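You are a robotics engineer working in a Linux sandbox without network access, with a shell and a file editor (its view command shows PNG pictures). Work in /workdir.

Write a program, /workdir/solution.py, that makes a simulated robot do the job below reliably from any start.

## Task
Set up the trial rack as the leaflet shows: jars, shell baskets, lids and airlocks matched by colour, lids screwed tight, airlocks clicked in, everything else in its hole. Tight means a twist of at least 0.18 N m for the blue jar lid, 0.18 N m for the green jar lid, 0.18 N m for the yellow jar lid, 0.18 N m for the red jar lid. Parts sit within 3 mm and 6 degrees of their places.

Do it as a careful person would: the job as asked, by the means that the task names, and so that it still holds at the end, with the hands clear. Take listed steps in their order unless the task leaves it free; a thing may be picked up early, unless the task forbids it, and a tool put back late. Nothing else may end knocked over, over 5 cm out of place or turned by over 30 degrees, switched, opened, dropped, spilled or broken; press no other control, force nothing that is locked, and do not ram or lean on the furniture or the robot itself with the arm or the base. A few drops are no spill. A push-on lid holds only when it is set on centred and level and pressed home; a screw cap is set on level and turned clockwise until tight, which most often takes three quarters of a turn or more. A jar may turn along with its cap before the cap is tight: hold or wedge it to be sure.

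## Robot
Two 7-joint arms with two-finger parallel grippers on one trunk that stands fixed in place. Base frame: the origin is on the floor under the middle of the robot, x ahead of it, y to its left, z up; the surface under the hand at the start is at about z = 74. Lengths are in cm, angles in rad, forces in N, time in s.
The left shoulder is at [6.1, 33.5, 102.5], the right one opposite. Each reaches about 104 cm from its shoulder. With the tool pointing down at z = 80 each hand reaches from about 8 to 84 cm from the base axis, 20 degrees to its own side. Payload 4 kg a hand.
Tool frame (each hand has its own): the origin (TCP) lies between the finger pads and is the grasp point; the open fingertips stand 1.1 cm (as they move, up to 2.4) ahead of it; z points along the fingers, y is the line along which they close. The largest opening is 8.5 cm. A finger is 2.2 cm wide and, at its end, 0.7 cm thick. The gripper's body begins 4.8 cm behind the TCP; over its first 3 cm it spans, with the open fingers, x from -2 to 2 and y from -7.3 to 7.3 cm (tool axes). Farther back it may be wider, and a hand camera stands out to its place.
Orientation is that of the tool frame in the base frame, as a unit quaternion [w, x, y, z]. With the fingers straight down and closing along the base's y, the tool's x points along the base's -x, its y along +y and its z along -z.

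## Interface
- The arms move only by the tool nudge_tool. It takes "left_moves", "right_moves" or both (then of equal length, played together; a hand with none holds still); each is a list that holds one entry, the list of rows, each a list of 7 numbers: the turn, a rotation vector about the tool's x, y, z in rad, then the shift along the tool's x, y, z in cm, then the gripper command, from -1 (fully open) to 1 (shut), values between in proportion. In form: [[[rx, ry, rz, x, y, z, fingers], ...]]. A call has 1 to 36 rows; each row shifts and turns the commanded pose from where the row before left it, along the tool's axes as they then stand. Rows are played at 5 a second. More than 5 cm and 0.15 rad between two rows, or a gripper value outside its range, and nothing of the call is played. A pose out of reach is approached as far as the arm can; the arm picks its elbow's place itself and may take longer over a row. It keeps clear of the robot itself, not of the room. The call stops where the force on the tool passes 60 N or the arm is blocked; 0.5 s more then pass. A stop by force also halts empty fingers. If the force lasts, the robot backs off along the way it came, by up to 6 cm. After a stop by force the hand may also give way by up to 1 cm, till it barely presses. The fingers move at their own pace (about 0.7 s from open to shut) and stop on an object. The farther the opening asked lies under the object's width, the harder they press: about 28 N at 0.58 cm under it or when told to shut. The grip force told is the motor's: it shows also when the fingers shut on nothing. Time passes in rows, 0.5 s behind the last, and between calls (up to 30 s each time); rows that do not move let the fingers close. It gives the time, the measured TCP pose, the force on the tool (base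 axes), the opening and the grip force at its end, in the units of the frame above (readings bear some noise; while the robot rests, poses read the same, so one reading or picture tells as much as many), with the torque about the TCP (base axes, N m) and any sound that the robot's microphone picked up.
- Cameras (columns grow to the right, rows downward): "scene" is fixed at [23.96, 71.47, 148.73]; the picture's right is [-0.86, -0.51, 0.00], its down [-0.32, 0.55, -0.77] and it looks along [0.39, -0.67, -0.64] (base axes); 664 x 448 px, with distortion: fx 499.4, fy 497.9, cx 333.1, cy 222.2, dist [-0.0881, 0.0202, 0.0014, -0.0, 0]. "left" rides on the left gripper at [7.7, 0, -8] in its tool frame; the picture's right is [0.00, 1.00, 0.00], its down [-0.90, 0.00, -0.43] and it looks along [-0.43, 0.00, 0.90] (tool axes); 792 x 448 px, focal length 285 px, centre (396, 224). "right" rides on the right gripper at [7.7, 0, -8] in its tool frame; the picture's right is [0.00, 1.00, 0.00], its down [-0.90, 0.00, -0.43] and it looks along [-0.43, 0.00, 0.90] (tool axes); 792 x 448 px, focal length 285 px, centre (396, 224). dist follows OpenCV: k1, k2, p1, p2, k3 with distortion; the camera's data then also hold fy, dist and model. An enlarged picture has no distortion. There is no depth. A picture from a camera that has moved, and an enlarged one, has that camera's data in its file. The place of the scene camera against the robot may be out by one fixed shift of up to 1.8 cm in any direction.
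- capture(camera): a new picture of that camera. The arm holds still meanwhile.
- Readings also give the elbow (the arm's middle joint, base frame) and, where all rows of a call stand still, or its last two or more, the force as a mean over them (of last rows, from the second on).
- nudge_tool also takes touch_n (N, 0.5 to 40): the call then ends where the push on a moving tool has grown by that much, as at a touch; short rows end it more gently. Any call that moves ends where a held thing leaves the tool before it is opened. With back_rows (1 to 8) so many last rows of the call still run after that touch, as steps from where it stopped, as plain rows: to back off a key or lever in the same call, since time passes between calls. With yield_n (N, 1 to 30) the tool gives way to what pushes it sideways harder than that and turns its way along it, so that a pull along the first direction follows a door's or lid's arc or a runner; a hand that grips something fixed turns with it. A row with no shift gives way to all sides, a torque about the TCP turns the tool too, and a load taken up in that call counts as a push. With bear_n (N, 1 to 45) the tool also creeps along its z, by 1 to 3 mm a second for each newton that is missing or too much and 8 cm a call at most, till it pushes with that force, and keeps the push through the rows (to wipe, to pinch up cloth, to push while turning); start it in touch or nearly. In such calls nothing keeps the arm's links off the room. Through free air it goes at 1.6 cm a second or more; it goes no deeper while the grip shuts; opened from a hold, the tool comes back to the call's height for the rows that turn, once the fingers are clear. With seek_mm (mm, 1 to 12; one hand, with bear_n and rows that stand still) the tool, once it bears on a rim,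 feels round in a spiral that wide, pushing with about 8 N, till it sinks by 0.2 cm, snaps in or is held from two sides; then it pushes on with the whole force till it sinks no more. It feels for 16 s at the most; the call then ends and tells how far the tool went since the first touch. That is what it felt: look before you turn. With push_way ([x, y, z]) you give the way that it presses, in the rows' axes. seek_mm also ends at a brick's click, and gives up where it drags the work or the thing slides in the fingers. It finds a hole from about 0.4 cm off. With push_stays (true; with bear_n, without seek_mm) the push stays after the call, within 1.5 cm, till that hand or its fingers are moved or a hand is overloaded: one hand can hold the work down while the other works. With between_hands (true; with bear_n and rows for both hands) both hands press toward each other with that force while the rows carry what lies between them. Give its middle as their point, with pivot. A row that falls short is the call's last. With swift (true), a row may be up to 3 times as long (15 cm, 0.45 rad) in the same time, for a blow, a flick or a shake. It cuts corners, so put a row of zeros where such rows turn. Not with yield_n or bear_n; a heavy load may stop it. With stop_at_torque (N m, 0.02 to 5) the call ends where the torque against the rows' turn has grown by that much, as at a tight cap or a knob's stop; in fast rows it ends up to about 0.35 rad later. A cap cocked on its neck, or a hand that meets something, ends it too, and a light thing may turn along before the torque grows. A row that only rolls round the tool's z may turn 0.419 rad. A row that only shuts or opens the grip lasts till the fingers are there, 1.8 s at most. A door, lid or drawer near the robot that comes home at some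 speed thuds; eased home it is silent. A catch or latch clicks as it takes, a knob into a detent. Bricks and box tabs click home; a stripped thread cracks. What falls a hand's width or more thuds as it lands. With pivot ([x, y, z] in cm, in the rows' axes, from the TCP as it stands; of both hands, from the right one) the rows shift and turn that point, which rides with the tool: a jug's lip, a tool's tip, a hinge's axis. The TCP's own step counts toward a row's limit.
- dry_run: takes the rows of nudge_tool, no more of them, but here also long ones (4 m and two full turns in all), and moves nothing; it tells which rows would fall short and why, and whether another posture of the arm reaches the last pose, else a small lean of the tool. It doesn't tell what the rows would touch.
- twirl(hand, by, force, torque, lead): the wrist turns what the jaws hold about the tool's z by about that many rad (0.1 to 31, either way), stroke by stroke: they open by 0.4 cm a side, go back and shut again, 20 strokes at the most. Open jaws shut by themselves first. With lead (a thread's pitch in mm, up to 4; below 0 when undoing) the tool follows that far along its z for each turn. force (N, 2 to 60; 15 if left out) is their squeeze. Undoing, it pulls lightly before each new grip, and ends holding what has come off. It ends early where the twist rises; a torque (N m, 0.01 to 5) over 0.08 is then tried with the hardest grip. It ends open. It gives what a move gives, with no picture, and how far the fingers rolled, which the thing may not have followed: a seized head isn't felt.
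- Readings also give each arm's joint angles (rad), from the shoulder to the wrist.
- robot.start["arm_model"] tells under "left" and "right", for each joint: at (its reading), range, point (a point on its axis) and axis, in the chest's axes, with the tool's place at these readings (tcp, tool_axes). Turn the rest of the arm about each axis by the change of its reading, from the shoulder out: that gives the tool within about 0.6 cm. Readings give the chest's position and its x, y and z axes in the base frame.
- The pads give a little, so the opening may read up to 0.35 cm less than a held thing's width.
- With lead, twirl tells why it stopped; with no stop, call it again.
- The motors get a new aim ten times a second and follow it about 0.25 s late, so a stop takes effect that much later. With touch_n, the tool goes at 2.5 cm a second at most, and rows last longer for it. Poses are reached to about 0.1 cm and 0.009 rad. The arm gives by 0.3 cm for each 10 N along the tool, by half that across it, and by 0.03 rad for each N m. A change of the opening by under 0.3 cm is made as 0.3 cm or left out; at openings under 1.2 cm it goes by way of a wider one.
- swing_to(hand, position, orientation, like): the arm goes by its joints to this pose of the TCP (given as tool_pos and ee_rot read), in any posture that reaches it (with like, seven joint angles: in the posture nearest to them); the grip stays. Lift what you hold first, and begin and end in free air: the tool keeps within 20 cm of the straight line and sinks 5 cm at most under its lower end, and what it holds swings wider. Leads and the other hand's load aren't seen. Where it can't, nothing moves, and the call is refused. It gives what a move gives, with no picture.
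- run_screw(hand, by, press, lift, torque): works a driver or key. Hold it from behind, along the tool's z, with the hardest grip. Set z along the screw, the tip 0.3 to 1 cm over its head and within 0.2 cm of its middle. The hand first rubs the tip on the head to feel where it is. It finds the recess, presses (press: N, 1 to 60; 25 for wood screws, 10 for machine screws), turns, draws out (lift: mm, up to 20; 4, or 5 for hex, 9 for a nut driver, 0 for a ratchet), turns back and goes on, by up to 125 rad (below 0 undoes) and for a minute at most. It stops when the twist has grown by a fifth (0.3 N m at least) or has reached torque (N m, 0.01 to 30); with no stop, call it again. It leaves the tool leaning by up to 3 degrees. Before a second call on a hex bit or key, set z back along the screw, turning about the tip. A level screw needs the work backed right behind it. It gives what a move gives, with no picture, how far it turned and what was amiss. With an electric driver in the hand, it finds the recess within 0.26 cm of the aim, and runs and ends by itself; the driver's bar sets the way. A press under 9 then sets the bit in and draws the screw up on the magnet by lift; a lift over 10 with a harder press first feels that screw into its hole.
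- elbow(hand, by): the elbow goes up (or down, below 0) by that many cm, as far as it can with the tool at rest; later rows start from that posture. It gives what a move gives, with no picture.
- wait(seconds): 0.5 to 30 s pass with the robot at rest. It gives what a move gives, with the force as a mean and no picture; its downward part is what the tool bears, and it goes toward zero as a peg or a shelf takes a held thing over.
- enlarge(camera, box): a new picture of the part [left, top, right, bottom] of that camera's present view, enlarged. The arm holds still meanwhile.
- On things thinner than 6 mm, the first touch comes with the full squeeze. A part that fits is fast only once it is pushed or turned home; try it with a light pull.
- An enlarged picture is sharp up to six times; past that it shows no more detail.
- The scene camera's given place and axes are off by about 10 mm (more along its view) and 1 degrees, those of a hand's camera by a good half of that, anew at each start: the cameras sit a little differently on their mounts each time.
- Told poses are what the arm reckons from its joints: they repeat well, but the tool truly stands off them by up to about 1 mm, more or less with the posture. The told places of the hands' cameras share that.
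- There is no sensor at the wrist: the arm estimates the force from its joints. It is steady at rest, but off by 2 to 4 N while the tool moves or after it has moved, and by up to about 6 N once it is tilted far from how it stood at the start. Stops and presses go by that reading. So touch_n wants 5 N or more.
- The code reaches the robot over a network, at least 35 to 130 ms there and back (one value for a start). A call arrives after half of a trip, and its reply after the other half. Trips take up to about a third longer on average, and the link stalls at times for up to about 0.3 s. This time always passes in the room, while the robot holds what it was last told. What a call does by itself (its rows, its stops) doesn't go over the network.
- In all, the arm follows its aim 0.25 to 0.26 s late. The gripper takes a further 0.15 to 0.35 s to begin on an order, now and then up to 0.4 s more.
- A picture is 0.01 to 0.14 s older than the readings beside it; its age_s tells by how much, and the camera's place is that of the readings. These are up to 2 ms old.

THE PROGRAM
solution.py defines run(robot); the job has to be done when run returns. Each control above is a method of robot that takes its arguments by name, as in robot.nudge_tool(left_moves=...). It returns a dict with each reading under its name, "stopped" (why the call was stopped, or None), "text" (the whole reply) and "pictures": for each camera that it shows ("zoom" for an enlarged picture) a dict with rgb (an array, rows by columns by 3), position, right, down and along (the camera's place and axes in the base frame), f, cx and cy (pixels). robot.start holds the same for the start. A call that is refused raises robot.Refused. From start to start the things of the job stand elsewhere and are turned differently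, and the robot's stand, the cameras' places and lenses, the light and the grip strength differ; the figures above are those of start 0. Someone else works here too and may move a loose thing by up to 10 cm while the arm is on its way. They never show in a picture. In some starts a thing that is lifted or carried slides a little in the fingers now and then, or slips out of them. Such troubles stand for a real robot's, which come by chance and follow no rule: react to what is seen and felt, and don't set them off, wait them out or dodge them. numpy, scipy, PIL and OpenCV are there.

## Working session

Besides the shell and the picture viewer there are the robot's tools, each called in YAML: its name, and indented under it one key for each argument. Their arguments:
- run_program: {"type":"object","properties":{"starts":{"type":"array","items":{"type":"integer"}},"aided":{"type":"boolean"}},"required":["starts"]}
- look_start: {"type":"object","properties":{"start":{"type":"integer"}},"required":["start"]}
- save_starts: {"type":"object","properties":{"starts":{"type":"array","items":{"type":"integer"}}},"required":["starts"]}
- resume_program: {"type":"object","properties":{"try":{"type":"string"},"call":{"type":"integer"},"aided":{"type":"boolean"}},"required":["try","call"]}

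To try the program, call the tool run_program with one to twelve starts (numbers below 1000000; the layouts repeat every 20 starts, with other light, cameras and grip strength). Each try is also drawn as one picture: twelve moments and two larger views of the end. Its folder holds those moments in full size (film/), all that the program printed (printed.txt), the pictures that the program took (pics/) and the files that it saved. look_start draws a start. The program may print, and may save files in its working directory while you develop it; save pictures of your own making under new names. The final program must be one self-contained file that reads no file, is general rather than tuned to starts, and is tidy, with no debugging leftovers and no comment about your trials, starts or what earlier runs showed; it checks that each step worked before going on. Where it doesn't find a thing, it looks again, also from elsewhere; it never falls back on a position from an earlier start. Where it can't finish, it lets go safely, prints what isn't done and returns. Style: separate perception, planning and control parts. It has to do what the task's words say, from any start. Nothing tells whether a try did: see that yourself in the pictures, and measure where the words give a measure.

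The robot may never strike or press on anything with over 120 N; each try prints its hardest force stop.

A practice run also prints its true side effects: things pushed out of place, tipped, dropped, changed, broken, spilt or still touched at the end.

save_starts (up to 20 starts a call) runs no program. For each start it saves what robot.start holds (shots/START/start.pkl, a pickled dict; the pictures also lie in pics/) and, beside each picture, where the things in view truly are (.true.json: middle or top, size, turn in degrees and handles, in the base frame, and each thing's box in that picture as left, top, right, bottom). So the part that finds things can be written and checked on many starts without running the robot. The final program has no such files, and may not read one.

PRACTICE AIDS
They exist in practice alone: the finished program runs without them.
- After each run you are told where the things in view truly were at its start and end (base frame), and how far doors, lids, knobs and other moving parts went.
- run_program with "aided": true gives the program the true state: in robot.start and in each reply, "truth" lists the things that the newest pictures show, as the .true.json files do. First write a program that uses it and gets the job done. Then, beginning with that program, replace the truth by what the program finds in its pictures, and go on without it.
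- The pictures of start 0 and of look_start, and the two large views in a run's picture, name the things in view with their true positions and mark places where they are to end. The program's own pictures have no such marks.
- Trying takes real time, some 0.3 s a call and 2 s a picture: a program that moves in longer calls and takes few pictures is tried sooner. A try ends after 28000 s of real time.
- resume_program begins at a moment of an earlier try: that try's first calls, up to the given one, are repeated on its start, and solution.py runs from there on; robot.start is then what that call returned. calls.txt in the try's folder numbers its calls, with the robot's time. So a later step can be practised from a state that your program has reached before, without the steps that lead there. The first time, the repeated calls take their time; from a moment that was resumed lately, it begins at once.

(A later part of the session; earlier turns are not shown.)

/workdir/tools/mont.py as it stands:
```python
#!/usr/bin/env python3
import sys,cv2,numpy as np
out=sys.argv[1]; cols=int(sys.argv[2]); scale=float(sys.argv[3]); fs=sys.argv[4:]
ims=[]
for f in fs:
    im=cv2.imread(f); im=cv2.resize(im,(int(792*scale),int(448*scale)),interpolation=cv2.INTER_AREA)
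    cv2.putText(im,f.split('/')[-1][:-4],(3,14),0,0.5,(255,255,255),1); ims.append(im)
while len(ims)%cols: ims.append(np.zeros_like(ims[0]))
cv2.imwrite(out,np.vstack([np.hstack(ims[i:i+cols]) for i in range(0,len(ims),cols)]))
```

run_program:
  starts: [24,25,26,27,28,29,30,31]
  aided: true

```text
start 24: the program ran to its end; ended at 14 s after 18 calls; force stops 0; side effects: none; picture: runs/008_start24/film.png
truly, at the start (base frame, cm): blue trial jar middle [62.8, -18.0, 78.9], turned 18.0 degrees; blue shell basket middle [51.0, 46.2, 78.5], turned 67.0 degrees; green trial jar middle [58.0, 28.0, 78.9], turned -90.0 degrees; green shell basket middle [50.0, -26.0, 78.5], turned -90.0 degrees; yellow trial jar middle [58.0, 36.0, 78.9], turned -90.0 degrees; yellow shell basket middle [49.5, -18.0, 78.5], turned -90.0 degrees; red trial jar middle [61.0, -26.8, 78.9], turned -152.0 degrees; red shell basket middle [43.2, 39.8, 78.5], turned 134.0 degrees; small vinegar bottle middle [32.2, -21.7, 79.6], turned 165.0 degrees; small pink funnel middle [32.6, 6.3, 77.8], turned -75.0 degrees; dosing cup middle [40.3, 14.7, 77.2], turned 104.0 degrees; batch marker middle [39.0, 9.0, 77.9], turned -90.0 degrees; blue jar lid middle [33.3, 37.6, 76.8], turned 81.0 degrees; blue airlock middle [63.3, -33.9, 78.0], turned -100.0 degrees; green jar lid middle [41.4, -13.5, 76.8], turned 82.0 degrees; green airlock middle [59.4, 46.5, 78.0], turned -173.0 degrees
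truly, at the end (base frame, cm): blue trial jar middle [62.8, -18.0, 78.9], turned 18.0 degrees; blue shell basket middle [51.0, 46.2, 78.5], turned 67.0 degrees; green trial jar middle [58.0, 28.0, 78.9], turned -90.0 degrees; green shell basket middle [50.0, -26.0, 78.5], turned -90.0 degrees; yellow trial jar middle [58.0, 36.0, 78.9], turned -90.0 degrees; yellow shell basket middle [49.5, -18.0, 78.5], turned -90.0 degrees; red trial jar middle [61.0, -26.8, 78.9], turned -152.0 degrees; red shell basket middle [43.2, 39.8, 78.5], turned 134.0 degrees; small vinegar bottle middle [32.2, -21.7, 79.6], turned 165.0 degrees; small pink funnel middle [32.6, 6.3, 77.8], turned -75.0 degrees; dosing cup middle [40.3, 14.7, 77.2], turned 104.0 degrees; batch marker middle [39.0, 9.0, 77.9], turned -90.0 degrees; blue jar lid middle [33.3, 37.6, 76.8], turned 81.0 degrees; blue airlock middle [63.3, -33.9, 78.0], turned -100.0 degrees; green jar lid middle [41.4, -13.5, 76.8], turned 82.0 degrees; green airlock middle [59.4, 46.5, 78.0], turned -173.0 degrees

start 25: the program ran to its end; ended at 19 s after 19 calls; force stops 0; side effects: none; picture: runs/008_start25/film.png
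truly, at the start (base frame, cm): blue trial jar middle [60.3, -28.2, 78.9], turned 159.0 degrees; blue shell basket middle [43.3, 34.4, 78.5], turned 55.0 degrees; green trial jar middle [58.0, 18.0, 78.9], turned -90.0 degrees; green shell basket middle [49.3, -34.3, 78.5], turned 161.0 degrees; yellow trial jar middle [59.4, 25.0, 78.9], turned -93.0 degrees; yellow shell basket middle [49.5, -28.0, 78.5], turned -90.0 degrees; red trial jar middle [58.0, -36.0, 78.9], turned -90.0 degrees; red shell basket middle [50.0, 26.0, 78.5], turned -90.0 degrees; small vinegar bottle middle [37.0, -46.1, 79.6], turned 14.0 degrees; small pink funnel middle [35.6, -8.0, 77.8], turned 154.0 degrees; dosing cup middle [33.9, 7.9, 77.2], turned 89.0 degrees; batch marker middle [39.0, -1.0, 77.9], turned -90.0 degrees; blue jar lid middle [38.3, 25.7, 76.8], turned -179.0 degrees; blue airlock middle [57.2, -47.3, 78.0], turned 143.0 degrees; green jar lid middle [38.5, -18.4, 76.8], turned -4.0 degrees; green airlock middle [61.6, 31.1, 78.0], turned 34.0 degrees
truly, at the end (base frame, cm): blue trial jar middle [60.3, -28.2, 78.9], turned 159.0 degrees; blue shell basket middle [43.3, 34.4, 78.5], turned 55.0 degrees; green trial jar middle [58.0, 18.0, 78.9], turned -90.0 degrees; green shell basket middle [49.3, -34.3, 78.5], turned 161.0 degrees; yellow trial jar middle [59.4, 25.0, 78.9], turned -93.0 degrees; yellow shell basket middle [49.5, -28.0, 78.5], turned -90.0 degrees; red trial jar middle [58.0, -36.0, 78.9], turned -90.0 degrees; red shell basket middle [50.0, 26.0, 78.5], turned -90.0 degrees; small vinegar bottle middle [37.0, -46.1, 79.6], turned 14.0 degrees; small pink funnel middle [35.6, -8.0, 77.8], turned 154.0 degrees; dosing cup middle [33.9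, 7.9, 77.2], turned 89.0 degrees; batch marker middle [39.0, -1.0, 77.9], turned -90.0 degrees; blue jar lid middle [38.3, 25.7, 76.8], turned -179.0 degrees; blue airlock middle [57.2, -47.3, 78.0], turned 143.0 degrees; green jar lid middle [38.5, -18.4, 76.8], turned -4.0 degrees; green airlock middle [61.6, 31.1, 78.0], turned 34.0 degrees
swing right 3.4 [0.05 0.05 0.04] [ 0.01 -0.    0.01 -0.   -0.    0.   -0.  ] []

start 26: the program ran to its end; ended at 19 s after 19 calls; force stops 0; side effects: none; picture: runs/008_start26/film.png
truly, at the start (base frame, cm): blue trial jar middle [63.0, -28.0, 78.9], turned -90.0 degrees; blue shell basket middle [56.9, 44.5, 76.0], turned -4.0 degrees; green trial jar middle [63.0, 18.0, 78.9], turned -90.0 degrees; green shell basket middle [52.3, -37.3, 78.5], turned 16.0 degrees; yellow trial jar middle [64.3, 27.1, 78.9], turned 32.0 degrees; yellow shell basket middle [54.5, -28.0, 78.5], turned -90.0 degrees; red trial jar middle [63.0, -36.0, 78.9], turned -90.0 degrees; red shell basket middle [53.0, 27.3, 78.5], turned 127.0 degrees; small vinegar bottle middle [37.2, -23.1, 79.6], turned 78.0 degrees; small pink funnel middle [44.0, -9.0, 77.8], turned -90.0 degrees; dosing cup middle [40.0, -1.9, 77.2], turned -77.0 degrees; batch marker middle [44.0, -1.0, 77.9], turned -90.0 degrees; blue jar lid middle [41.8, 27.7, 76.8], turned -87.0 degrees; blue airlock middle [60.2, -41.7, 78.0], turned -3.0 degrees; green jar lid middle [46.3, -23.5, 76.8], turned 157.0 degrees; green airlock middle [66.8, 38.5, 78.0], turned 119.0 degrees
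truly, at the end (base frame, cm): blue trial jar middle [63.0, -28.0, 78.9], turned -90.0 degrees; blue shell basket middle [56.9, 44.5, 76.0], turned -4.0 degrees; green trial jar middle [63.0, 18.0, 78.9], turned -90.0 degrees; green shell basket middle [52.3, -37.3, 78.5], turned 16.0 degrees; yellow trial jar middle [64.3, 27.1, 78.9], turned 32.0 degrees; yellow shell basket middle [54.5, -28.0, 78.5], turned -90.0 degrees; red trial jar middle [63.0, -36.0, 78.9], turned -90.0 degrees; red shell basket middle [53.0, 27.3, 78.5], turned 127.0 degrees; small vinegar bottle middle [37.2, -23.1, 79.6], turned 78.0 degrees; small pink funnel middle [44.0, -9.0, 77.8], turned -90.0 degrees; dosing cup middle [40.0, -1.9, 77.2], turned -77.0 degrees; batch marker middle [44.0, -1.0, 77.9], turned -90.0 degrees; blue jar lid middle [41.8, 27.7, 76.8], turned -87.0 degrees; blue airlock middle [60.2, -41.7, 78.0], turned -3.0 degrees; green jar lid middle [46.3, -23.5, 76.8], turned 157.0 degrees; green airlock middle [66.8, 38.5, 78.0], turned 119.0 degrees
swing right 3.0 [ 0.   -0.02  0.02] [-0.    0.   -0.   -0.    0.    0.    0.01] []

start 27: the program ran to its end; ended at 32 s after 19 calls; force stops 0; side effects: none; picture: runs/008_start27/film.png
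truly, at the start (base frame, cm): blue trial jar middle [74.1, -32.5, 78.9], turned -19.0 degrees; blue shell basket middle [62.7, 31.9, 78.5], turned 60.0 degrees; green trial jar middle [73.0, 13.0, 78.9], turned -90.0 degrees; green shell basket middle [64.2, -44.0, 78.5], turned 92.0 degrees; yellow trial jar middle [75.2, 22.6, 78.9], turned -52.0 degrees; yellow shell basket middle [64.5, -33.0, 78.5], turned -90.0 degrees; red trial jar middle [71.7, -42.3, 78.9], turned -28.0 degrees; red shell basket middle [65.0, 21.0, 78.5], turned -90.0 degrees; small vinegar bottle middle [56.7, -49.6, 79.6], turned 16.0 degrees; small pink funnel middle [48.6, -1.4, 77.8], turned 154.0 degrees; dosing cup middle [47.4, 6.9, 77.2], turned 176.0 degrees; batch marker middle [54.0, -6.0, 77.9], turned -90.0 degrees; blue jar lid middle [50.4, 23.8, 76.8], turned 124.0 degrees; blue airlock middle [73.0, -49.0, 78.0], turned -90.0 degrees; green jar lid middle [51.6, -29.6, 76.8], turned -80.0 degrees; green airlock middle [80.1, 33.1, 77.1], turned -107.0 degrees
truly, at the end (base frame, cm): blue trial jar middle [74.1, -32.5, 78.9], turned -19.0 degrees; blue shell basket middle [62.7, 31.9, 78.5], turned 60.0 degrees; green trial jar middle [73.0, 13.0, 78.9], turned -90.0 degrees; green shell basket middle [64.2, -44.0, 78.5], turned 92.0 degrees; yellow trial jar middle [75.2, 22.6, 78.9], turned -52.0 degrees; yellow shell basket middle [64.5, -33.0, 78.5], turned -90.0 degrees; red trial jar middle [71.7, -42.3, 78.9], turned -28.0 degrees; red shell basket middle [65.0, 21.0, 78.5], turned -90.0 degrees; small vinegar bottle middle [56.7, -49.6, 79.6], turned 16.0 degrees; small pink funnel middle [48.6, -1.4, 77.8], turned 154.0 degrees; dosing cup middle [47.4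, 6.9, 77.2], turned 176.0 degrees; batch marker middle [54.0, -6.0, 77.9], turned -90.0 degrees; blue jar lid middle [50.4, 23.8, 76.8], turned 124.0 degrees; blue airlock middle [73.0, -49.0, 78.0], turned -90.0 degrees; green jar lid middle [51.6, -29.6, 76.8], turned -80.0 degrees; green airlock middle [80.1, 33.1, 77.1], turned -107.0 degrees
swing right 16.1 [ 0.05 -0.02  0.01] [ 0.01 -0.    0.01 -0.   -0.   -0.    0.  ] []

start 28: the program ran to its end; ended at 16 s after 19 calls; force stops 0; side effects: none; picture: runs/008_start28/film.png
truly, at the start (base frame, cm): blue trial jar middle [58.0, -13.0, 78.9], turned -90.0 degrees; blue shell basket middle [46.4, 51.9, 78.5], turned -105.0 degrees; green trial jar middle [55.7, 33.5, 78.9], turned -159.0 degrees; green shell basket middle [43.2, -20.8, 78.5], turned -22.0 degrees; yellow trial jar middle [58.0, 41.0, 78.9], turned -90.0 degrees; yellow shell basket middle [46.1, -11.9, 78.5], turned -119.0 degrees; red trial jar middle [58.0, -21.0, 78.9], turned -90.0 degrees; red shell basket middle [48.2, 44.2, 78.5], turned 139.0 degrees; small vinegar bottle middle [33.9, -0.8, 79.6], turned -118.0 degrees; small pink funnel middle [34.1, 15.4, 77.8], turned 20.0 degrees; dosing cup middle [30.2, 23.6, 76.3], turned 46.0 degrees; batch marker middle [39.0, 14.0, 77.9], turned -90.0 degrees; blue jar lid middle [36.6, 41.5, 76.8], turned -166.0 degrees; blue airlock middle [58.3, -31.6, 78.0], turned -20.0 degrees; green jar lid middle [32.5, -10.2, 76.8], turned 143.0 degrees; green airlock middle [68.4, 44.7, 75.4], turned -88.0 degrees
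truly, at the end (base frame, cm): blue trial jar middle [58.0, -13.0, 78.9], turned -90.0 degrees; blue shell basket middle [46.4, 51.9, 78.5], turned -105.0 degrees; green trial jar middle [55.7, 33.5, 78.9], turned -159.0 degrees; green shell basket middle [43.2, -20.8, 78.5], turned -22.0 degrees; yellow trial jar middle [58.0, 41.0, 78.9], turned -90.0 degrees; yellow shell basket middle [46.1, -11.9, 78.5], turned -119.0 degrees; red trial jar middle [58.0, -21.0, 78.9], turned -90.0 degrees; red shell basket middle [48.2, 44.2, 78.5], turned 139.0 degrees; small vinegar bottle middle [33.9, -0.8, 79.6], turned -118.0 degrees; small pink funnel middle [34.1, 15.4, 77.8], turned 20.0 degrees; dosing cup middle [30.2, 23.6, 76.3], turned 46.0 degrees; batch marker middle [39.0, 14.0, 77.9], turned -90.0 degrees; blue jar lid middle [36.6, 41.5, 76.8], turned -166.0 degrees; blue airlock middle [58.3, -31.6, 78.0], turned -20.0 degrees; green jar lid middle [32.5, -10.2, 76.8], turned 143.0 degrees; green airlock middle [68.4, 44.7, 75.4], turned -88.0 degrees
swing left 2.3 [-0.05  0.01  0.  ] [-0.  0. -0. -0.  0.  0.  0.] []

start 29: the program ran to its end; ended at 13 s after 18 calls; force stops 0; side effects: none; picture: runs/008_start29/film.png
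truly, at the start (base frame, cm): blue trial jar middle [56.8, -23.9, 78.9], turned -75.0 degrees; blue shell basket middle [41.5, 40.3, 78.5], turned -84.0 degrees; green trial jar middle [50.5, 22.3, 78.9], turned -64.0 degrees; green shell basket middle [45.0, -31.0, 78.5], turned -90.0 degrees; yellow trial jar middle [53.0, 31.0, 78.9], turned -90.0 degrees; yellow shell basket middle [45.6, -22.6, 78.5], turned -44.0 degrees; red trial jar middle [58.8, -32.8, 78.9], turned -81.0 degrees; red shell basket middle [41.2, 34.1, 78.5], turned 176.0 degrees; small vinegar bottle middle [39.3, -40.0, 79.6], turned 78.0 degrees; small pink funnel middle [31.8, -7.6, 77.8], turned -122.0 degrees; dosing cup middle [38.1, 16.5, 77.2], turned -109.0 degrees; batch marker middle [34.0, 4.0, 77.9], turned -90.0 degrees; blue jar lid middle [32.1, 33.8, 76.8], turned -43.0 degrees; blue airlock middle [56.3, -43.4, 78.0], turned 100.0 degrees; green jar lid middle [32.2, -23.2, 76.8], turned -136.0 degrees; green airlock middle [54.3, 37.6, 78.0], turned 56.0 degrees
truly, at the end (base frame, cm): blue trial jar middle [56.8, -23.9, 78.9], turned -75.0 degrees; blue shell basket middle [41.5, 40.3, 78.5], turned -84.0 degrees; green trial jar middle [50.5, 22.3, 78.9], turned -64.0 degrees; green shell basket middle [45.0, -31.0, 78.5], turned -90.0 degrees; yellow trial jar middle [53.0, 31.0, 78.9], turned -90.0 degrees; yellow shell basket middle [45.6, -22.6, 78.5], turned -44.0 degrees; red trial jar middle [58.8, -32.8, 78.9], turned -81.0 degrees; red shell basket middle [41.2, 34.1, 78.5], turned 176.0 degrees; small vinegar bottle middle [39.3, -40.0, 79.6], turned 78.0 degrees; small pink funnel middle [31.8, -7.6, 77.8], turned -122.0 degrees; dosing cup middle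 [38.1, 16.5, 77.2], turned -109.0 degrees; batch marker middle [34.0, 4.0, 77.9], turned -90.0 degrees; blue jar lid middle [32.1, 33.8, 76.8], turned -43.0 degrees; blue airlock middle [56.3, -43.4, 78.0], turned 100.0 degrees; green jar lid middle [32.2, -23.2, 76.8], turned -136.0 degrees; green airlock middle [54.3, 37.6, 78.0], turned 56.0 degrees

start 30: the program ran to its end; ended at 22 s after 19 calls; force stops 0; side effects: none; picture: runs/008_start30/film.png
truly, at the start (base frame, cm): blue trial jar middle [63.0, -18.0, 78.9], turned -90.0 degrees; blue shell basket middle [51.2, 45.7, 78.5], turned -100.0 degrees; green trial jar middle [64.7, 27.6, 78.9], turned 101.0 degrees; green shell basket middle [55.0, -26.0, 78.5], turned -90.0 degrees; yellow trial jar middle [68.1, 39.6, 78.9], turned 46.0 degrees; yellow shell basket middle [54.5, -18.0, 78.5], turned -90.0 degrees; red trial jar middle [63.0, -26.0, 78.9], turned -90.0 degrees; red shell basket middle [55.0, 36.0, 78.5], turned -90.0 degrees; small vinegar bottle middle [46.6, -37.8, 79.6], turned 156.0 degrees; small pink funnel middle [35.6, 8.6, 76.9], turned 8.0 degrees; dosing cup middle [46.6, 21.6, 77.2], turned -154.0 degrees; batch marker middle [44.0, 9.0, 77.9], turned -90.0 degrees; blue jar lid middle [41.6, 43.1, 76.8], turned -86.0 degrees; blue airlock middle [67.1, -36.4, 78.0], turned 71.0 degrees; green jar lid middle [42.4, -14.2, 76.8], turned -107.0 degrees; green airlock middle [63.2, 47.3, 78.0], turned 167.0 degrees
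truly, at the end (base frame, cm): blue trial jar middle [63.0, -18.0, 78.9], turned -90.0 degrees; blue shell basket middle [51.2, 45.7, 78.5], turned -100.0 degrees; green trial jar middle [64.7, 27.6, 78.9], turned 101.0 degrees; green shell basket middle [55.0, -26.0, 78.5], turned -90.0 degrees; yellow trial jar middle [68.1, 39.6, 78.9], turned 46.0 degrees; yellow shell basket middle [54.5, -18.0, 78.5], turned -90.0 degrees; red trial jar middle [63.0, -26.0, 78.9], turned -90.0 degrees; red shell basket middle [55.0, 36.0, 78.5], turned -90.0 degrees; small vinegar bottle middle [46.6, -37.8, 79.6], turned 156.0 degrees; small pink funnel middle [35.6, 8.6, 76.9], turned 8.0 degrees; dosing cup middle [46.6, 21.6, 77.2], turned -154.0 degrees; batch marker middle [44.0, 9.0, 77.9], turned -90.0 degrees; blue jar lid middle [41.6, 43.1, 76.8], turned -86.0 degrees; blue airlock middle [67.1, -36.4, 78.0], turned 71.0 degrees; green jar lid middle [42.4, -14.2, 76.8], turned -107.0 degrees; green airlock middle [63.2, 47.3, 78.0], turned 167.0 degrees
swing left 7.7 [-0.03  0.03 -0.05] [0. 0. 0. 0. 0. 0. 0.] []

start 31: the program ran to its end; ended at 14 s after 18 calls; force stops 0; side effects: none; picture: runs/008_start31/film.png
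truly, at the start (base frame, cm): blue trial jar middle [70.9, -28.3, 78.9], turned -142.0 degrees; blue shell basket middle [57.2, 34.4, 78.5], turned -24.0 degrees; green trial jar middle [68.0, 18.0, 78.9], turned -90.0 degrees; green shell basket middle [61.6, -36.8, 78.5], turned 47.0 degrees; yellow trial jar middle [71.3, 27.2, 78.9], turned 168.0 degrees; yellow shell basket middle [54.5, -28.0, 78.5], turned -31.0 degrees; red trial jar middle [71.9, -36.3, 78.9], turned 76.0 degrees; red shell basket middle [60.0, 26.0, 78.5], turned -90.0 degrees; small vinegar bottle middle [52.1, -18.7, 79.6], turned 60.0 degrees; small pink funnel middle [44.1, -9.0, 77.8], turned -21.0 degrees; dosing cup middle [45.1, 0.5, 77.2], turned 114.0 degrees; batch marker middle [49.0, -1.0, 77.9], turned -90.0 degrees; blue jar lid middle [47.0, 32.1, 76.8], turned -46.0 degrees; blue airlock middle [65.8, -49.5, 77.1], turned 140.0 degrees; green jar lid middle [43.9, -31.6, 76.8], turned 0.0 degrees; green airlock middle [72.0, 38.1, 78.0], turned 18.0 degrees
truly, at the end (base frame, cm): blue trial jar middle [70.9, -28.3, 78.9], turned -142.0 degrees; blue shell basket middle [57.2, 34.4, 78.5], turned -24.0 degrees; green trial jar middle [68.0, 18.0, 78.9], turned -90.0 degrees; green shell basket middle [61.6, -36.8, 78.5], turned 47.0 degrees; yellow trial jar middle [71.3, 27.2, 78.9], turned 168.0 degrees; yellow shell basket middle [54.5, -28.0, 78.5], turned -31.0 degrees; red trial jar middle [71.9, -36.3, 78.9], turned 76.0 degrees; red shell basket middle [60.0, 26.0, 78.5], turned -90.0 degrees; small vinegar bottle middle [52.1, -18.7, 79.6], turned 60.0 degrees; small pink funnel middle [44.1, -9.0, 77.8], turned -21.0 degrees; dosing cup middle [45.1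, 0.5, 77.2], turned 114.0 degrees; batch marker middle [49.0, -1.0, 77.9], turned -90.0 degrees; blue jar lid middle [47.0, 32.1, 76.8], turned -46.0 degrees; blue airlock middle [65.8, -49.5, 77.1], turned 140.0 degrees; green jar lid middle [43.9, -31.6, 76.8], turned 0.0 degrees; green airlock middle [72.0, 38.1, 78.0], turned 18.0 degrees
```

run_program:
  starts: [32,33,34,35,36,37,38,39]
  aided: true

```text
start 32: the program ran to its end; ended at 14 s after 18 calls; force stops 0; side effects: none; picture: runs/009_start32/film.png
truly, at the start (base frame, cm): blue trial jar middle [58.0, -13.0, 78.9], turned -90.0 degrees; blue shell basket middle [53.4, 50.7, 78.5], turned 125.0 degrees; green trial jar middle [63.4, 32.3, 78.9], turned -38.0 degrees; green shell basket middle [50.0, -21.0, 78.5], turned -90.0 degrees; yellow trial jar middle [60.2, 42.9, 78.9], turned -102.0 degrees; yellow shell basket middle [49.5, -13.0, 78.5], turned -90.0 degrees; red trial jar middle [58.0, -21.0, 78.9], turned -90.0 degrees; red shell basket middle [50.0, 41.0, 78.5], turned -90.0 degrees; small vinegar bottle middle [71.4, -17.8, 76.1], turned -87.0 degrees; small pink funnel middle [31.4, 9.2, 76.9], turned -33.0 degrees; dosing cup middle [33.7, 21.3, 77.2], turned 123.0 degrees; batch marker middle [39.0, 14.0, 77.9], turned -90.0 degrees; blue jar lid middle [43.0, 40.6, 76.8], turned 71.0 degrees; blue airlock middle [71.5, -27.3, 75.4], turned 98.0 degrees; green jar lid middle [30.6, -18.9, 76.5], turned -39.0 degrees; green airlock middle [62.8, 53.4, 78.0], turned 16.0 degrees
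truly, at the end (base frame, cm): blue trial jar middle [58.0, -13.0, 78.9], turned -90.0 degrees; blue shell basket middle [53.4, 50.7, 78.5], turned 125.0 degrees; green trial jar middle [63.4, 32.3, 78.9], turned -38.0 degrees; green shell basket middle [50.0, -21.0, 78.5], turned -90.0 degrees; yellow trial jar middle [60.2, 42.9, 78.9], turned -102.0 degrees; yellow shell basket middle [49.5, -13.0, 78.5], turned -90.0 degrees; red trial jar middle [58.0, -21.0, 78.9], turned -90.0 degrees; red shell basket middle [50.0, 41.0, 78.5], turned -90.0 degrees; small vinegar bottle middle [71.4, -17.8, 76.1], turned -87.0 degrees; small pink funnel middle [31.4, 9.2, 76.9], turned -33.0 degrees; dosing cup middle [33.7, 21.3, 77.2], turned 123.0 degrees; batch marker middle [39.0, 14.0, 77.9], turned -90.0 degrees; blue jar lid middle [43.0, 40.6, 76.8], turned 71.0 degrees; blue airlock middle [71.5, -27.3, 75.4], turned 98.0 degrees; green jar lid middle [30.6, -18.9, 76.5], turned -39.0 degrees; green airlock middle [62.8, 53.4, 78.0], turned 16.0 degrees

start 33: the program ran to its end; ended at 13 s after 18 calls; force stops 0; side effects: none; picture: runs/009_start33/film.png
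truly, at the start (base frame, cm): blue trial jar middle [63.2, -18.9, 78.9], turned -112.0 degrees; blue shell basket middle [48.2, 46.1, 78.5], turned -135.0 degrees; green trial jar middle [58.0, 28.0, 78.9], turned -90.0 degrees; green shell basket middle [50.0, -26.0, 78.5], turned -90.0 degrees; yellow trial jar middle [58.0, 36.0, 78.9], turned -90.0 degrees; yellow shell basket middle [49.5, -18.0, 78.5], turned -90.0 degrees; red trial jar middle [58.0, -26.0, 78.9], turned -90.0 degrees; red shell basket middle [50.0, 36.0, 78.5], turned -90.0 degrees; small vinegar bottle middle [40.2, -11.0, 79.6], turned 124.0 degrees; small pink funnel middle [34.0, 5.9, 77.8], turned -3.0 degrees; dosing cup middle [68.8, 20.9, 75.7], turned 85.0 degrees; batch marker middle [39.0, 9.0, 77.9], turned -90.0 degrees; blue jar lid middle [40.9, 37.9, 76.8], turned -170.0 degrees; blue airlock middle [56.0, -31.6, 78.0], turned 89.0 degrees; green jar lid middle [37.0, -19.3, 76.8], turned 117.0 degrees; green airlock middle [70.9, 48.8, 75.4], turned -90.0 degrees
truly, at the end (base frame, cm): blue trial jar middle [63.2, -18.9, 78.9], turned -112.0 degrees; blue shell basket middle [48.2, 46.1, 78.5], turned -135.0 degrees; green trial jar middle [58.0, 28.0, 78.9], turned -90.0 degrees; green shell basket middle [50.0, -26.0, 78.5], turned -90.0 degrees; yellow trial jar middle [58.0, 36.0, 78.9], turned -90.0 degrees; yellow shell basket middle [49.5, -18.0, 78.5], turned -90.0 degrees; red trial jar middle [58.0, -26.0, 78.9], turned -90.0 degrees; red shell basket middle [50.0, 36.0, 78.5], turned -90.0 degrees; small vinegar bottle middle [40.2, -11.0, 79.6], turned 124.0 degrees; small pink funnel middle [34.0, 5.9, 77.8], turned -3.0 degrees; dosing cup middle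 [68.8, 20.9, 75.7], turned 85.0 degrees; batch marker middle [39.0, 9.0, 77.9], turned -90.0 degrees; blue jar lid middle [40.9, 37.9, 76.8], turned -170.0 degrees; blue airlock middle [56.0, -31.6, 78.0], turned 89.0 degrees; green jar lid middle [37.0, -19.3, 76.8], turned 117.0 degrees; green airlock middle [70.9, 48.8, 75.4], turned -90.0 degrees

start 34: the program ran to its end; ended at 14 s after 18 calls; force stops 0; side effects: none; picture: runs/009_start34/film.png
truly, at the start (base frame, cm): blue trial jar middle [63.2, -22.1, 78.9], turned 19.0 degrees; blue shell basket middle [49.9, 39.3, 78.5], turned -5.0 degrees; green trial jar middle [63.0, 23.0, 78.9], turned -90.0 degrees; green shell basket middle [55.0, -31.0, 78.5], turned -90.0 degrees; yellow trial jar middle [63.0, 31.0, 78.9], turned -90.0 degrees; yellow shell basket middle [49.6, -23.7, 78.5], turned -68.0 degrees; red trial jar middle [65.8, -32.6, 78.9], turned 155.0 degrees; red shell basket middle [49.7, 30.5, 78.5], turned 145.0 degrees; small vinegar bottle middle [40.3, -19.7, 79.6], turned 117.0 degrees; small pink funnel middle [37.3, -4.3, 77.8], turned 89.0 degrees; dosing cup middle [37.5, 4.4, 77.2], turned 135.0 degrees; batch marker middle [44.0, 4.0, 77.9], turned -90.0 degrees; blue jar lid middle [40.5, 32.8, 76.8], turned -136.0 degrees; blue airlock middle [67.6, -52.4, 75.4], turned -173.0 degrees; green jar lid middle [35.8, -29.0, 76.6], turned -95.0 degrees; green airlock middle [67.6, 42.6, 78.0], turned -99.0 degrees
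truly, at the end (base frame, cm): blue trial jar middle [63.2, -22.1, 78.9], turned 19.0 degrees; blue shell basket middle [49.9, 39.3, 78.5], turned -5.0 degrees; green trial jar middle [63.0, 23.0, 78.9], turned -90.0 degrees; green shell basket middle [55.0, -31.0, 78.5], turned -90.0 degrees; yellow trial jar middle [63.0, 31.0, 78.9], turned -90.0 degrees; yellow shell basket middle [49.6, -23.7, 78.5], turned -68.0 degrees; red trial jar middle [65.8, -32.6, 78.9], turned 155.0 degrees; red shell basket middle [49.7, 30.5, 78.5], turned 145.0 degrees; small vinegar bottle middle [40.3, -19.7, 79.6], turned 117.0 degrees; small pink funnel middle [37.3, -4.3, 77.8], turned 89.0 degrees; dosing cup middle [37.5, 4.4, 77.2], turned 135.0 degrees; batch marker middle [44.0, 4.0, 77.9], turned -90.0 degrees; blue jar lid middle [40.5, 32.8, 76.8], turned -136.0 degrees; blue airlock middle [67.6, -52.4, 75.4], turned -173.0 degrees; green jar lid middle [35.8, -29.0, 76.6], turned -95.0 degrees; green airlock middle [67.6, 42.6, 78.0], turned -99.0 degrees

start 35: the program ran to its end; ended at 12 s after 18 calls; force stops 0; side effects: none; picture: runs/009_start35/film.png
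truly, at the start (base frame, cm): blue trial jar middle [58.0, -28.0, 78.9], turned -90.0 degrees; blue shell basket middle [45.8, 32.9, 78.5], turned -178.0 degrees; green trial jar middle [61.8, 17.5, 78.9], turned 137.0 degrees; green shell basket middle [48.1, -36.6, 78.5], turned 175.0 degrees; yellow trial jar middle [58.0, 26.0, 78.9], turned -90.0 degrees; yellow shell basket middle [49.5, -28.0, 78.5], turned -90.0 degrees; red trial jar middle [65.5, -37.0, 78.6], turned 127.0 degrees; red shell basket middle [50.0, 26.0, 78.5], turned -90.0 degrees; small vinegar bottle middle [41.4, -13.9, 79.6], turned 123.0 degrees; small pink funnel middle [31.0, -0.4, 76.9], turned -126.0 degrees; dosing cup middle [34.9, -9.7, 77.2], turned -158.0 degrees; batch marker middle [39.0, -1.0, 77.9], turned -90.0 degrees; blue jar lid middle [38.3, 29.6, 76.8], turned -25.0 degrees; blue airlock middle [59.9, -47.4, 78.0], turned -70.0 degrees; green jar lid middle [42.9, -27.7, 76.8], turned -8.0 degrees; green airlock middle [63.1, 44.5, 75.4], turned -179.0 degrees
truly, at the end (base frame, cm): blue trial jar middle [58.0, -28.0, 78.9], turned -90.0 degrees; blue shell basket middle [45.8, 32.9, 78.5], turned -178.0 degrees; green trial jar middle [61.8, 17.5, 78.9], turned 137.0 degrees; green shell basket middle [48.1, -36.6, 78.5], turned 175.0 degrees; yellow trial jar middle [58.0, 26.0, 78.9], turned -90.0 degrees; yellow shell basket middle [49.5, -28.0, 78.5], turned -90.0 degrees; red trial jar middle [65.5, -37.0, 78.6], turned 127.0 degrees; red shell basket middle [50.0, 26.0, 78.5], turned -90.0 degrees; small vinegar bottle middle [41.4, -13.9, 79.6], turned 123.0 degrees; small pink funnel middle [31.0, -0.4, 76.9], turned -126.0 degrees; dosing cup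 middle [34.9, -9.7, 77.2], turned -158.0 degrees; batch marker middle [39.0, -1.0, 77.9], turned -90.0 degrees; blue jar lid middle [38.3, 29.6, 76.8], turned -25.0 degrees; blue airlock middle [59.9, -47.4, 78.0], turned -70.0 degrees; green jar lid middle [42.9, -27.7, 76.8], turned -8.0 degrees; green airlock middle [63.1, 44.5, 75.4], turned -179.0 degrees

start 36: the program ran to its end; ended at 30 s after 19 calls; force stops 0; side effects: none; picture: runs/009_start36/film.png
truly, at the start (base frame, cm): blue trial jar middle [66.0, -33.3, 76.5], turned -5.0 degrees; blue shell basket middle [37.8, 33.1, 78.5], turned -102.0 degrees; green trial jar middle [55.0, 11.7, 78.9], turned -101.0 degrees; green shell basket middle [42.9, -42.7, 78.5], turned -101.0 degrees; yellow trial jar middle [53.0, 21.0, 78.9], turned -90.0 degrees; yellow shell basket middle [44.5, -33.0, 78.5], turned -90.0 degrees; red trial jar middle [54.1, -40.9, 78.9], turned -5.0 degrees; red shell basket middle [38.9, 23.6, 78.5], turned 106.0 degrees; small vinegar bottle middle [28.8, -25.5, 79.6], turned 153.0 degrees; small pink funnel middle [31.5, -14.9, 77.8], turned -14.0 degrees; dosing cup middle [30.9, 7.8, 77.2], turned -168.0 degrees; batch marker middle [34.0, -6.0, 77.9], turned -90.0 degrees; blue jar lid middle [30.0, 26.9, 76.8], turned -128.0 degrees; blue airlock middle [55.4, -52.0, 78.0], turned 113.0 degrees; green jar lid middle [36.0, -33.0, 76.8], turned -90.0 degrees; green airlock middle [53.8, 33.3, 78.0], turned 115.0 degrees
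truly, at the end (base frame, cm): blue trial jar middle [66.0, -33.3, 76.5], turned -5.0 degrees; blue shell basket middle [37.8, 33.1, 78.5], turned -102.0 degrees; green trial jar middle [55.0, 11.7, 78.9], turned -101.0 degrees; green shell basket middle [42.9, -42.7, 78.5], turned -101.0 degrees; yellow trial jar middle [53.0, 21.0, 78.9], turned -90.0 degrees; yellow shell basket middle [44.5, -33.0, 78.5], turned -90.0 degrees; red trial jar middle [54.1, -40.9, 78.9], turned -5.0 degrees; red shell basket middle [38.9, 23.6, 78.5], turned 106.0 degrees; small vinegar bottle middle [28.8, -25.5, 79.6], turned 153.0 degrees; small pink funnel middle [31.5, -14.9, 77.8], turned -14.0 degrees; dosing cup middle [30.9, 7.8, 77.2], turned -168.0 degrees; batch marker middle [34.0, -6.0, 77.9], turned -90.0 degrees; blue jar lid middle [30.0, 26.9, 76.8], turned -128.0 degrees; blue airlock middle [55.4, -52.0, 78.0], turned 113.0 degrees; green jar lid middle [36.0, -33.0, 76.8], turned -90.0 degrees; green airlock middle [53.8, 33.3, 78.0], turned 115.0 degrees
swing right 16.6 [-0.01  0.    0.  ] [ 0.01 -0.    0.01 -0.   -0.01  0.    0.  ] []

start 37: the program ran to its end; ended at 14 s after 18 calls; force stops 0; side effects: none; picture: runs/009_start37/film.png
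truly, at the start (base frame, cm): blue trial jar middle [63.0, -18.0, 78.9], turned -90.0 degrees; blue shell basket middle [50.1, 47.9, 78.5], turned -9.0 degrees; green trial jar middle [66.5, 28.7, 78.9], turned 70.0 degrees; green shell basket middle [53.6, -26.2, 78.5], turned -37.0 degrees; yellow trial jar middle [63.0, 36.0, 78.9], turned -90.0 degrees; yellow shell basket middle [47.7, -11.7, 78.5], turned -89.0 degrees; red trial jar middle [62.6, -27.2, 78.9], turned -90.0 degrees; red shell basket middle [55.0, 36.0, 78.5], turned -90.0 degrees; small vinegar bottle middle [44.6, -33.4, 79.6], turned 90.0 degrees; small pink funnel middle [38.7, 1.9, 77.8], turned 67.0 degrees; dosing cup middle [37.2, 10.8, 77.2], turned -67.0 degrees; batch marker middle [44.0, 9.0, 77.9], turned -90.0 degrees; blue jar lid middle [44.2, 39.6, 76.8], turned 150.0 degrees; blue airlock middle [65.4, -35.3, 78.0], turned -39.0 degrees; green jar lid middle [35.7, -21.6, 76.5], turned -28.0 degrees; green airlock middle [70.0, 49.0, 77.1], turned -175.0 degrees
truly, at the end (base frame, cm): blue trial jar middle [63.0, -18.0, 78.9], turned -90.0 degrees; blue shell basket middle [50.1, 47.9, 78.5], turned -9.0 degrees; green trial jar middle [66.5, 28.7, 78.9], turned 70.0 degrees; green shell basket middle [53.6, -26.2, 78.5], turned -37.0 degrees; yellow trial jar middle [63.0, 36.0, 78.9], turned -90.0 degrees; yellow shell basket middle [47.7, -11.7, 78.5], turned -89.0 degrees; red trial jar middle [62.6, -27.2, 78.9], turned -90.0 degrees; red shell basket middle [55.0, 36.0, 78.5], turned -90.0 degrees; small vinegar bottle middle [44.6, -33.4, 79.6], turned 90.0 degrees; small pink funnel middle [38.7, 1.9, 77.8], turned 67.0 degrees; dosing cup middle [37.2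, 10.8, 77.2], turned -67.0 degrees; batch marker middle [44.0, 9.0, 77.9], turned -90.0 degrees; blue jar lid middle [44.2, 39.6, 76.8], turned 150.0 degrees; blue airlock middle [65.4, -35.3, 78.0], turned -39.0 degrees; green jar lid middle [35.7, -21.6, 76.5], turned -28.0 degrees; green airlock middle [70.0, 49.0, 77.1], turned -175.0 degrees

start 38: the program ran to its end; ended at 16 s after 19 calls; force stops 0; side effects: none; picture: runs/009_start38/film.png
truly, at the start (base frame, cm): blue trial jar middle [71.9, -32.4, 78.9], turned 173.0 degrees; blue shell basket middle [59.8, 36.8, 78.5], turned -95.0 degrees; green trial jar middle [73.0, 18.0, 78.9], turned -90.0 degrees; green shell basket middle [64.0, -41.2, 78.5], turned 85.0 degrees; yellow trial jar middle [73.0, 26.0, 78.9], turned -90.0 degrees; yellow shell basket middle [63.9, -29.8, 78.5], turned 112.0 degrees; red trial jar middle [81.2, -34.7, 78.5], turned 108.0 degrees; red shell basket middle [65.0, 26.0, 78.5], turned -90.0 degrees; small vinegar bottle middle [57.2, -20.6, 79.6], turned -125.0 degrees; small pink funnel middle [45.6, 0.9, 76.9], turned -15.0 degrees; dosing cup middle [48.3, 10.0, 77.2], turned 165.0 degrees; batch marker middle [54.0, -1.0, 77.9], turned -90.0 degrees; blue jar lid middle [45.6, 26.9, 76.5], turned -16.0 degrees; blue airlock middle [80.3, -43.9, 77.1], turned 67.0 degrees; green jar lid middle [52.0, -28.0, 76.8], turned 95.0 degrees; green airlock middle [72.2, 37.2, 78.0], turned -161.0 degrees
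truly, at the end (base frame, cm): blue trial jar middle [71.9, -32.4, 78.9], turned 173.0 degrees; blue shell basket middle [59.8, 36.8, 78.5], turned -95.0 degrees; green trial jar middle [73.0, 18.0, 78.9], turned -90.0 degrees; green shell basket middle [64.0, -41.2, 78.5], turned 85.0 degrees; yellow trial jar middle [73.0, 26.0, 78.9], turned -90.0 degrees; yellow shell basket middle [63.9, -29.8, 78.5], turned 112.0 degrees; red trial jar middle [81.2, -34.7, 78.5], turned 108.0 degrees; red shell basket middle [65.0, 26.0, 78.5], turned -90.0 degrees; small vinegar bottle middle [57.2, -20.6, 79.6], turned -125.0 degrees; small pink funnel middle [45.6, 0.9, 76.9], turned -15.0 degrees; dosing cup middle [48.3, 10.0, 77.2], turned 165.0 degrees; batch marker middle [54.0, -1.0, 77.9], turned -90.0 degrees; blue jar lid middle [45.6, 26.9, 76.5], turned -16.0 degrees; blue airlock middle [80.3, -43.9, 77.1], turned 67.0 degrees; green jar lid middle [52.0, -28.0, 76.8], turned 95.0 degrees; green airlock middle [72.2, 37.2, 78.0], turned -161.0 degrees
swing right 2.9 [-0.04 -0.04 -0.04] [ 0.  0.  0.  0.  0.  0. -0.] []

start 39: the program ran to its end; ended at 15 s after 19 calls; force stops 0; side effects: none; picture: runs/009_start39/film.png
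truly, at the start (base frame, cm): blue trial jar middle [63.0, -28.0, 78.9], turned -90.0 degrees; blue shell basket middle [57.3, 43.2, 76.0], turned 56.0 degrees; green trial jar middle [65.2, 17.4, 78.9], turned 103.0 degrees; green shell basket middle [58.7, -41.2, 78.5], turned 165.0 degrees; yellow trial jar middle [67.2, 25.4, 78.9], turned 110.0 degrees; yellow shell basket middle [53.4, -31.4, 78.5], turned 149.0 degrees; red trial jar middle [66.3, -34.4, 78.9], turned -180.0 degrees; red shell basket middle [49.3, 25.4, 78.5], turned 107.0 degrees; small vinegar bottle middle [38.5, -26.5, 79.6], turned 171.0 degrees; small pink funnel middle [44.4, -11.5, 77.8], turned -84.0 degrees; dosing cup middle [39.4, 7.7, 77.2], turned 27.0 degrees; batch marker middle [44.0, -1.0, 77.9], turned -90.0 degrees; blue jar lid middle [41.0, 31.9, 76.8], turned 95.0 degrees; blue airlock middle [69.9, -49.5, 77.1], turned -54.0 degrees; green jar lid middle [46.0, -28.0, 76.8], turned -90.0 degrees; green airlock middle [63.0, 34.0, 78.0], turned -90.0 degrees
truly, at the end (base frame, cm): blue trial jar middle [63.0, -28.0, 78.9], turned -90.0 degrees; blue shell basket middle [57.3, 43.2, 76.0], turned 56.0 degrees; green trial jar middle [65.2, 17.4, 78.9], turned 103.0 degrees; green shell basket middle [58.7, -41.2, 78.5], turned 165.0 degrees; yellow trial jar middle [67.2, 25.4, 78.9], turned 110.0 degrees; yellow shell basket middle [53.4, -31.4, 78.5], turned 149.0 degrees; red trial jar middle [66.3, -34.4, 78.9], turned -180.0 degrees; red shell basket middle [49.3, 25.4, 78.5], turned 107.0 degrees; small vinegar bottle middle [38.5, -26.5, 79.6], turned 171.0 degrees; small pink funnel middle [44.4, -11.5, 77.8], turned -84.0 degrees; dosing cup middle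 [39.4, 7.7, 77.2], turned 27.0 degrees; batch marker middle [44.0, -1.0, 77.9], turned -90.0 degrees; blue jar lid middle [41.0, 31.9, 76.8], turned 95.0 degrees; blue airlock middle [69.9, -49.5, 77.1], turned -54.0 degrees; green jar lid middle [46.0, -28.0, 76.8], turned -90.0 degrees; green airlock middle [63.0, 34.0, 78.0], turned -90.0 degrees
swing right 2.7 [ 0.02  0.   -0.05] [-0.01  0.   -0.01  0.    0.   -0.    0.  ] []
```

```bash
cd /workdir; ls -la --time-style=full-iso runs/*start[23]?/log.pkl | awk '{print $7,$9}' | tail -16; cd runs/*_start32/pics; /workdir/tools/mont.py /tmp/a.png 3 0.66 $(ls *.png | tail -n +4)
```

```text
03:24:02.872655838 runs/008_start24/log.pkl
03:24:03.749852296 runs/008_start25/log.pkl
03:24:33.249470632 runs/008_start26/log.pkl
03:24:37.895202057 runs/008_start27/log.pkl
03:24:33.745470610 runs/008_start28/log.pkl
03:23:57.115456114 runs/008_start29/log.pkl
03:24:32.225076250 runs/008_start30/log.pkl
03:23:59.738467610 runs/008_start31/log.pkl
03:25:34.113068168 runs/009_start32/log.pkl
03:25:36.638911075 runs/009_start33/log.pkl
03:25:35.518839135 runs/009_start34/log.pkl
03:26:08.293727542 runs/009_start35/log.pkl
03:25:46.827006865 runs/009_start36/log.pkl
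03:26:06.698001367 runs/009_start37/log.pkl
03:26:11.381466225 runs/009_start38/log.pkl
03:26:06.290088627 runs/009_start39/log.pkl
```

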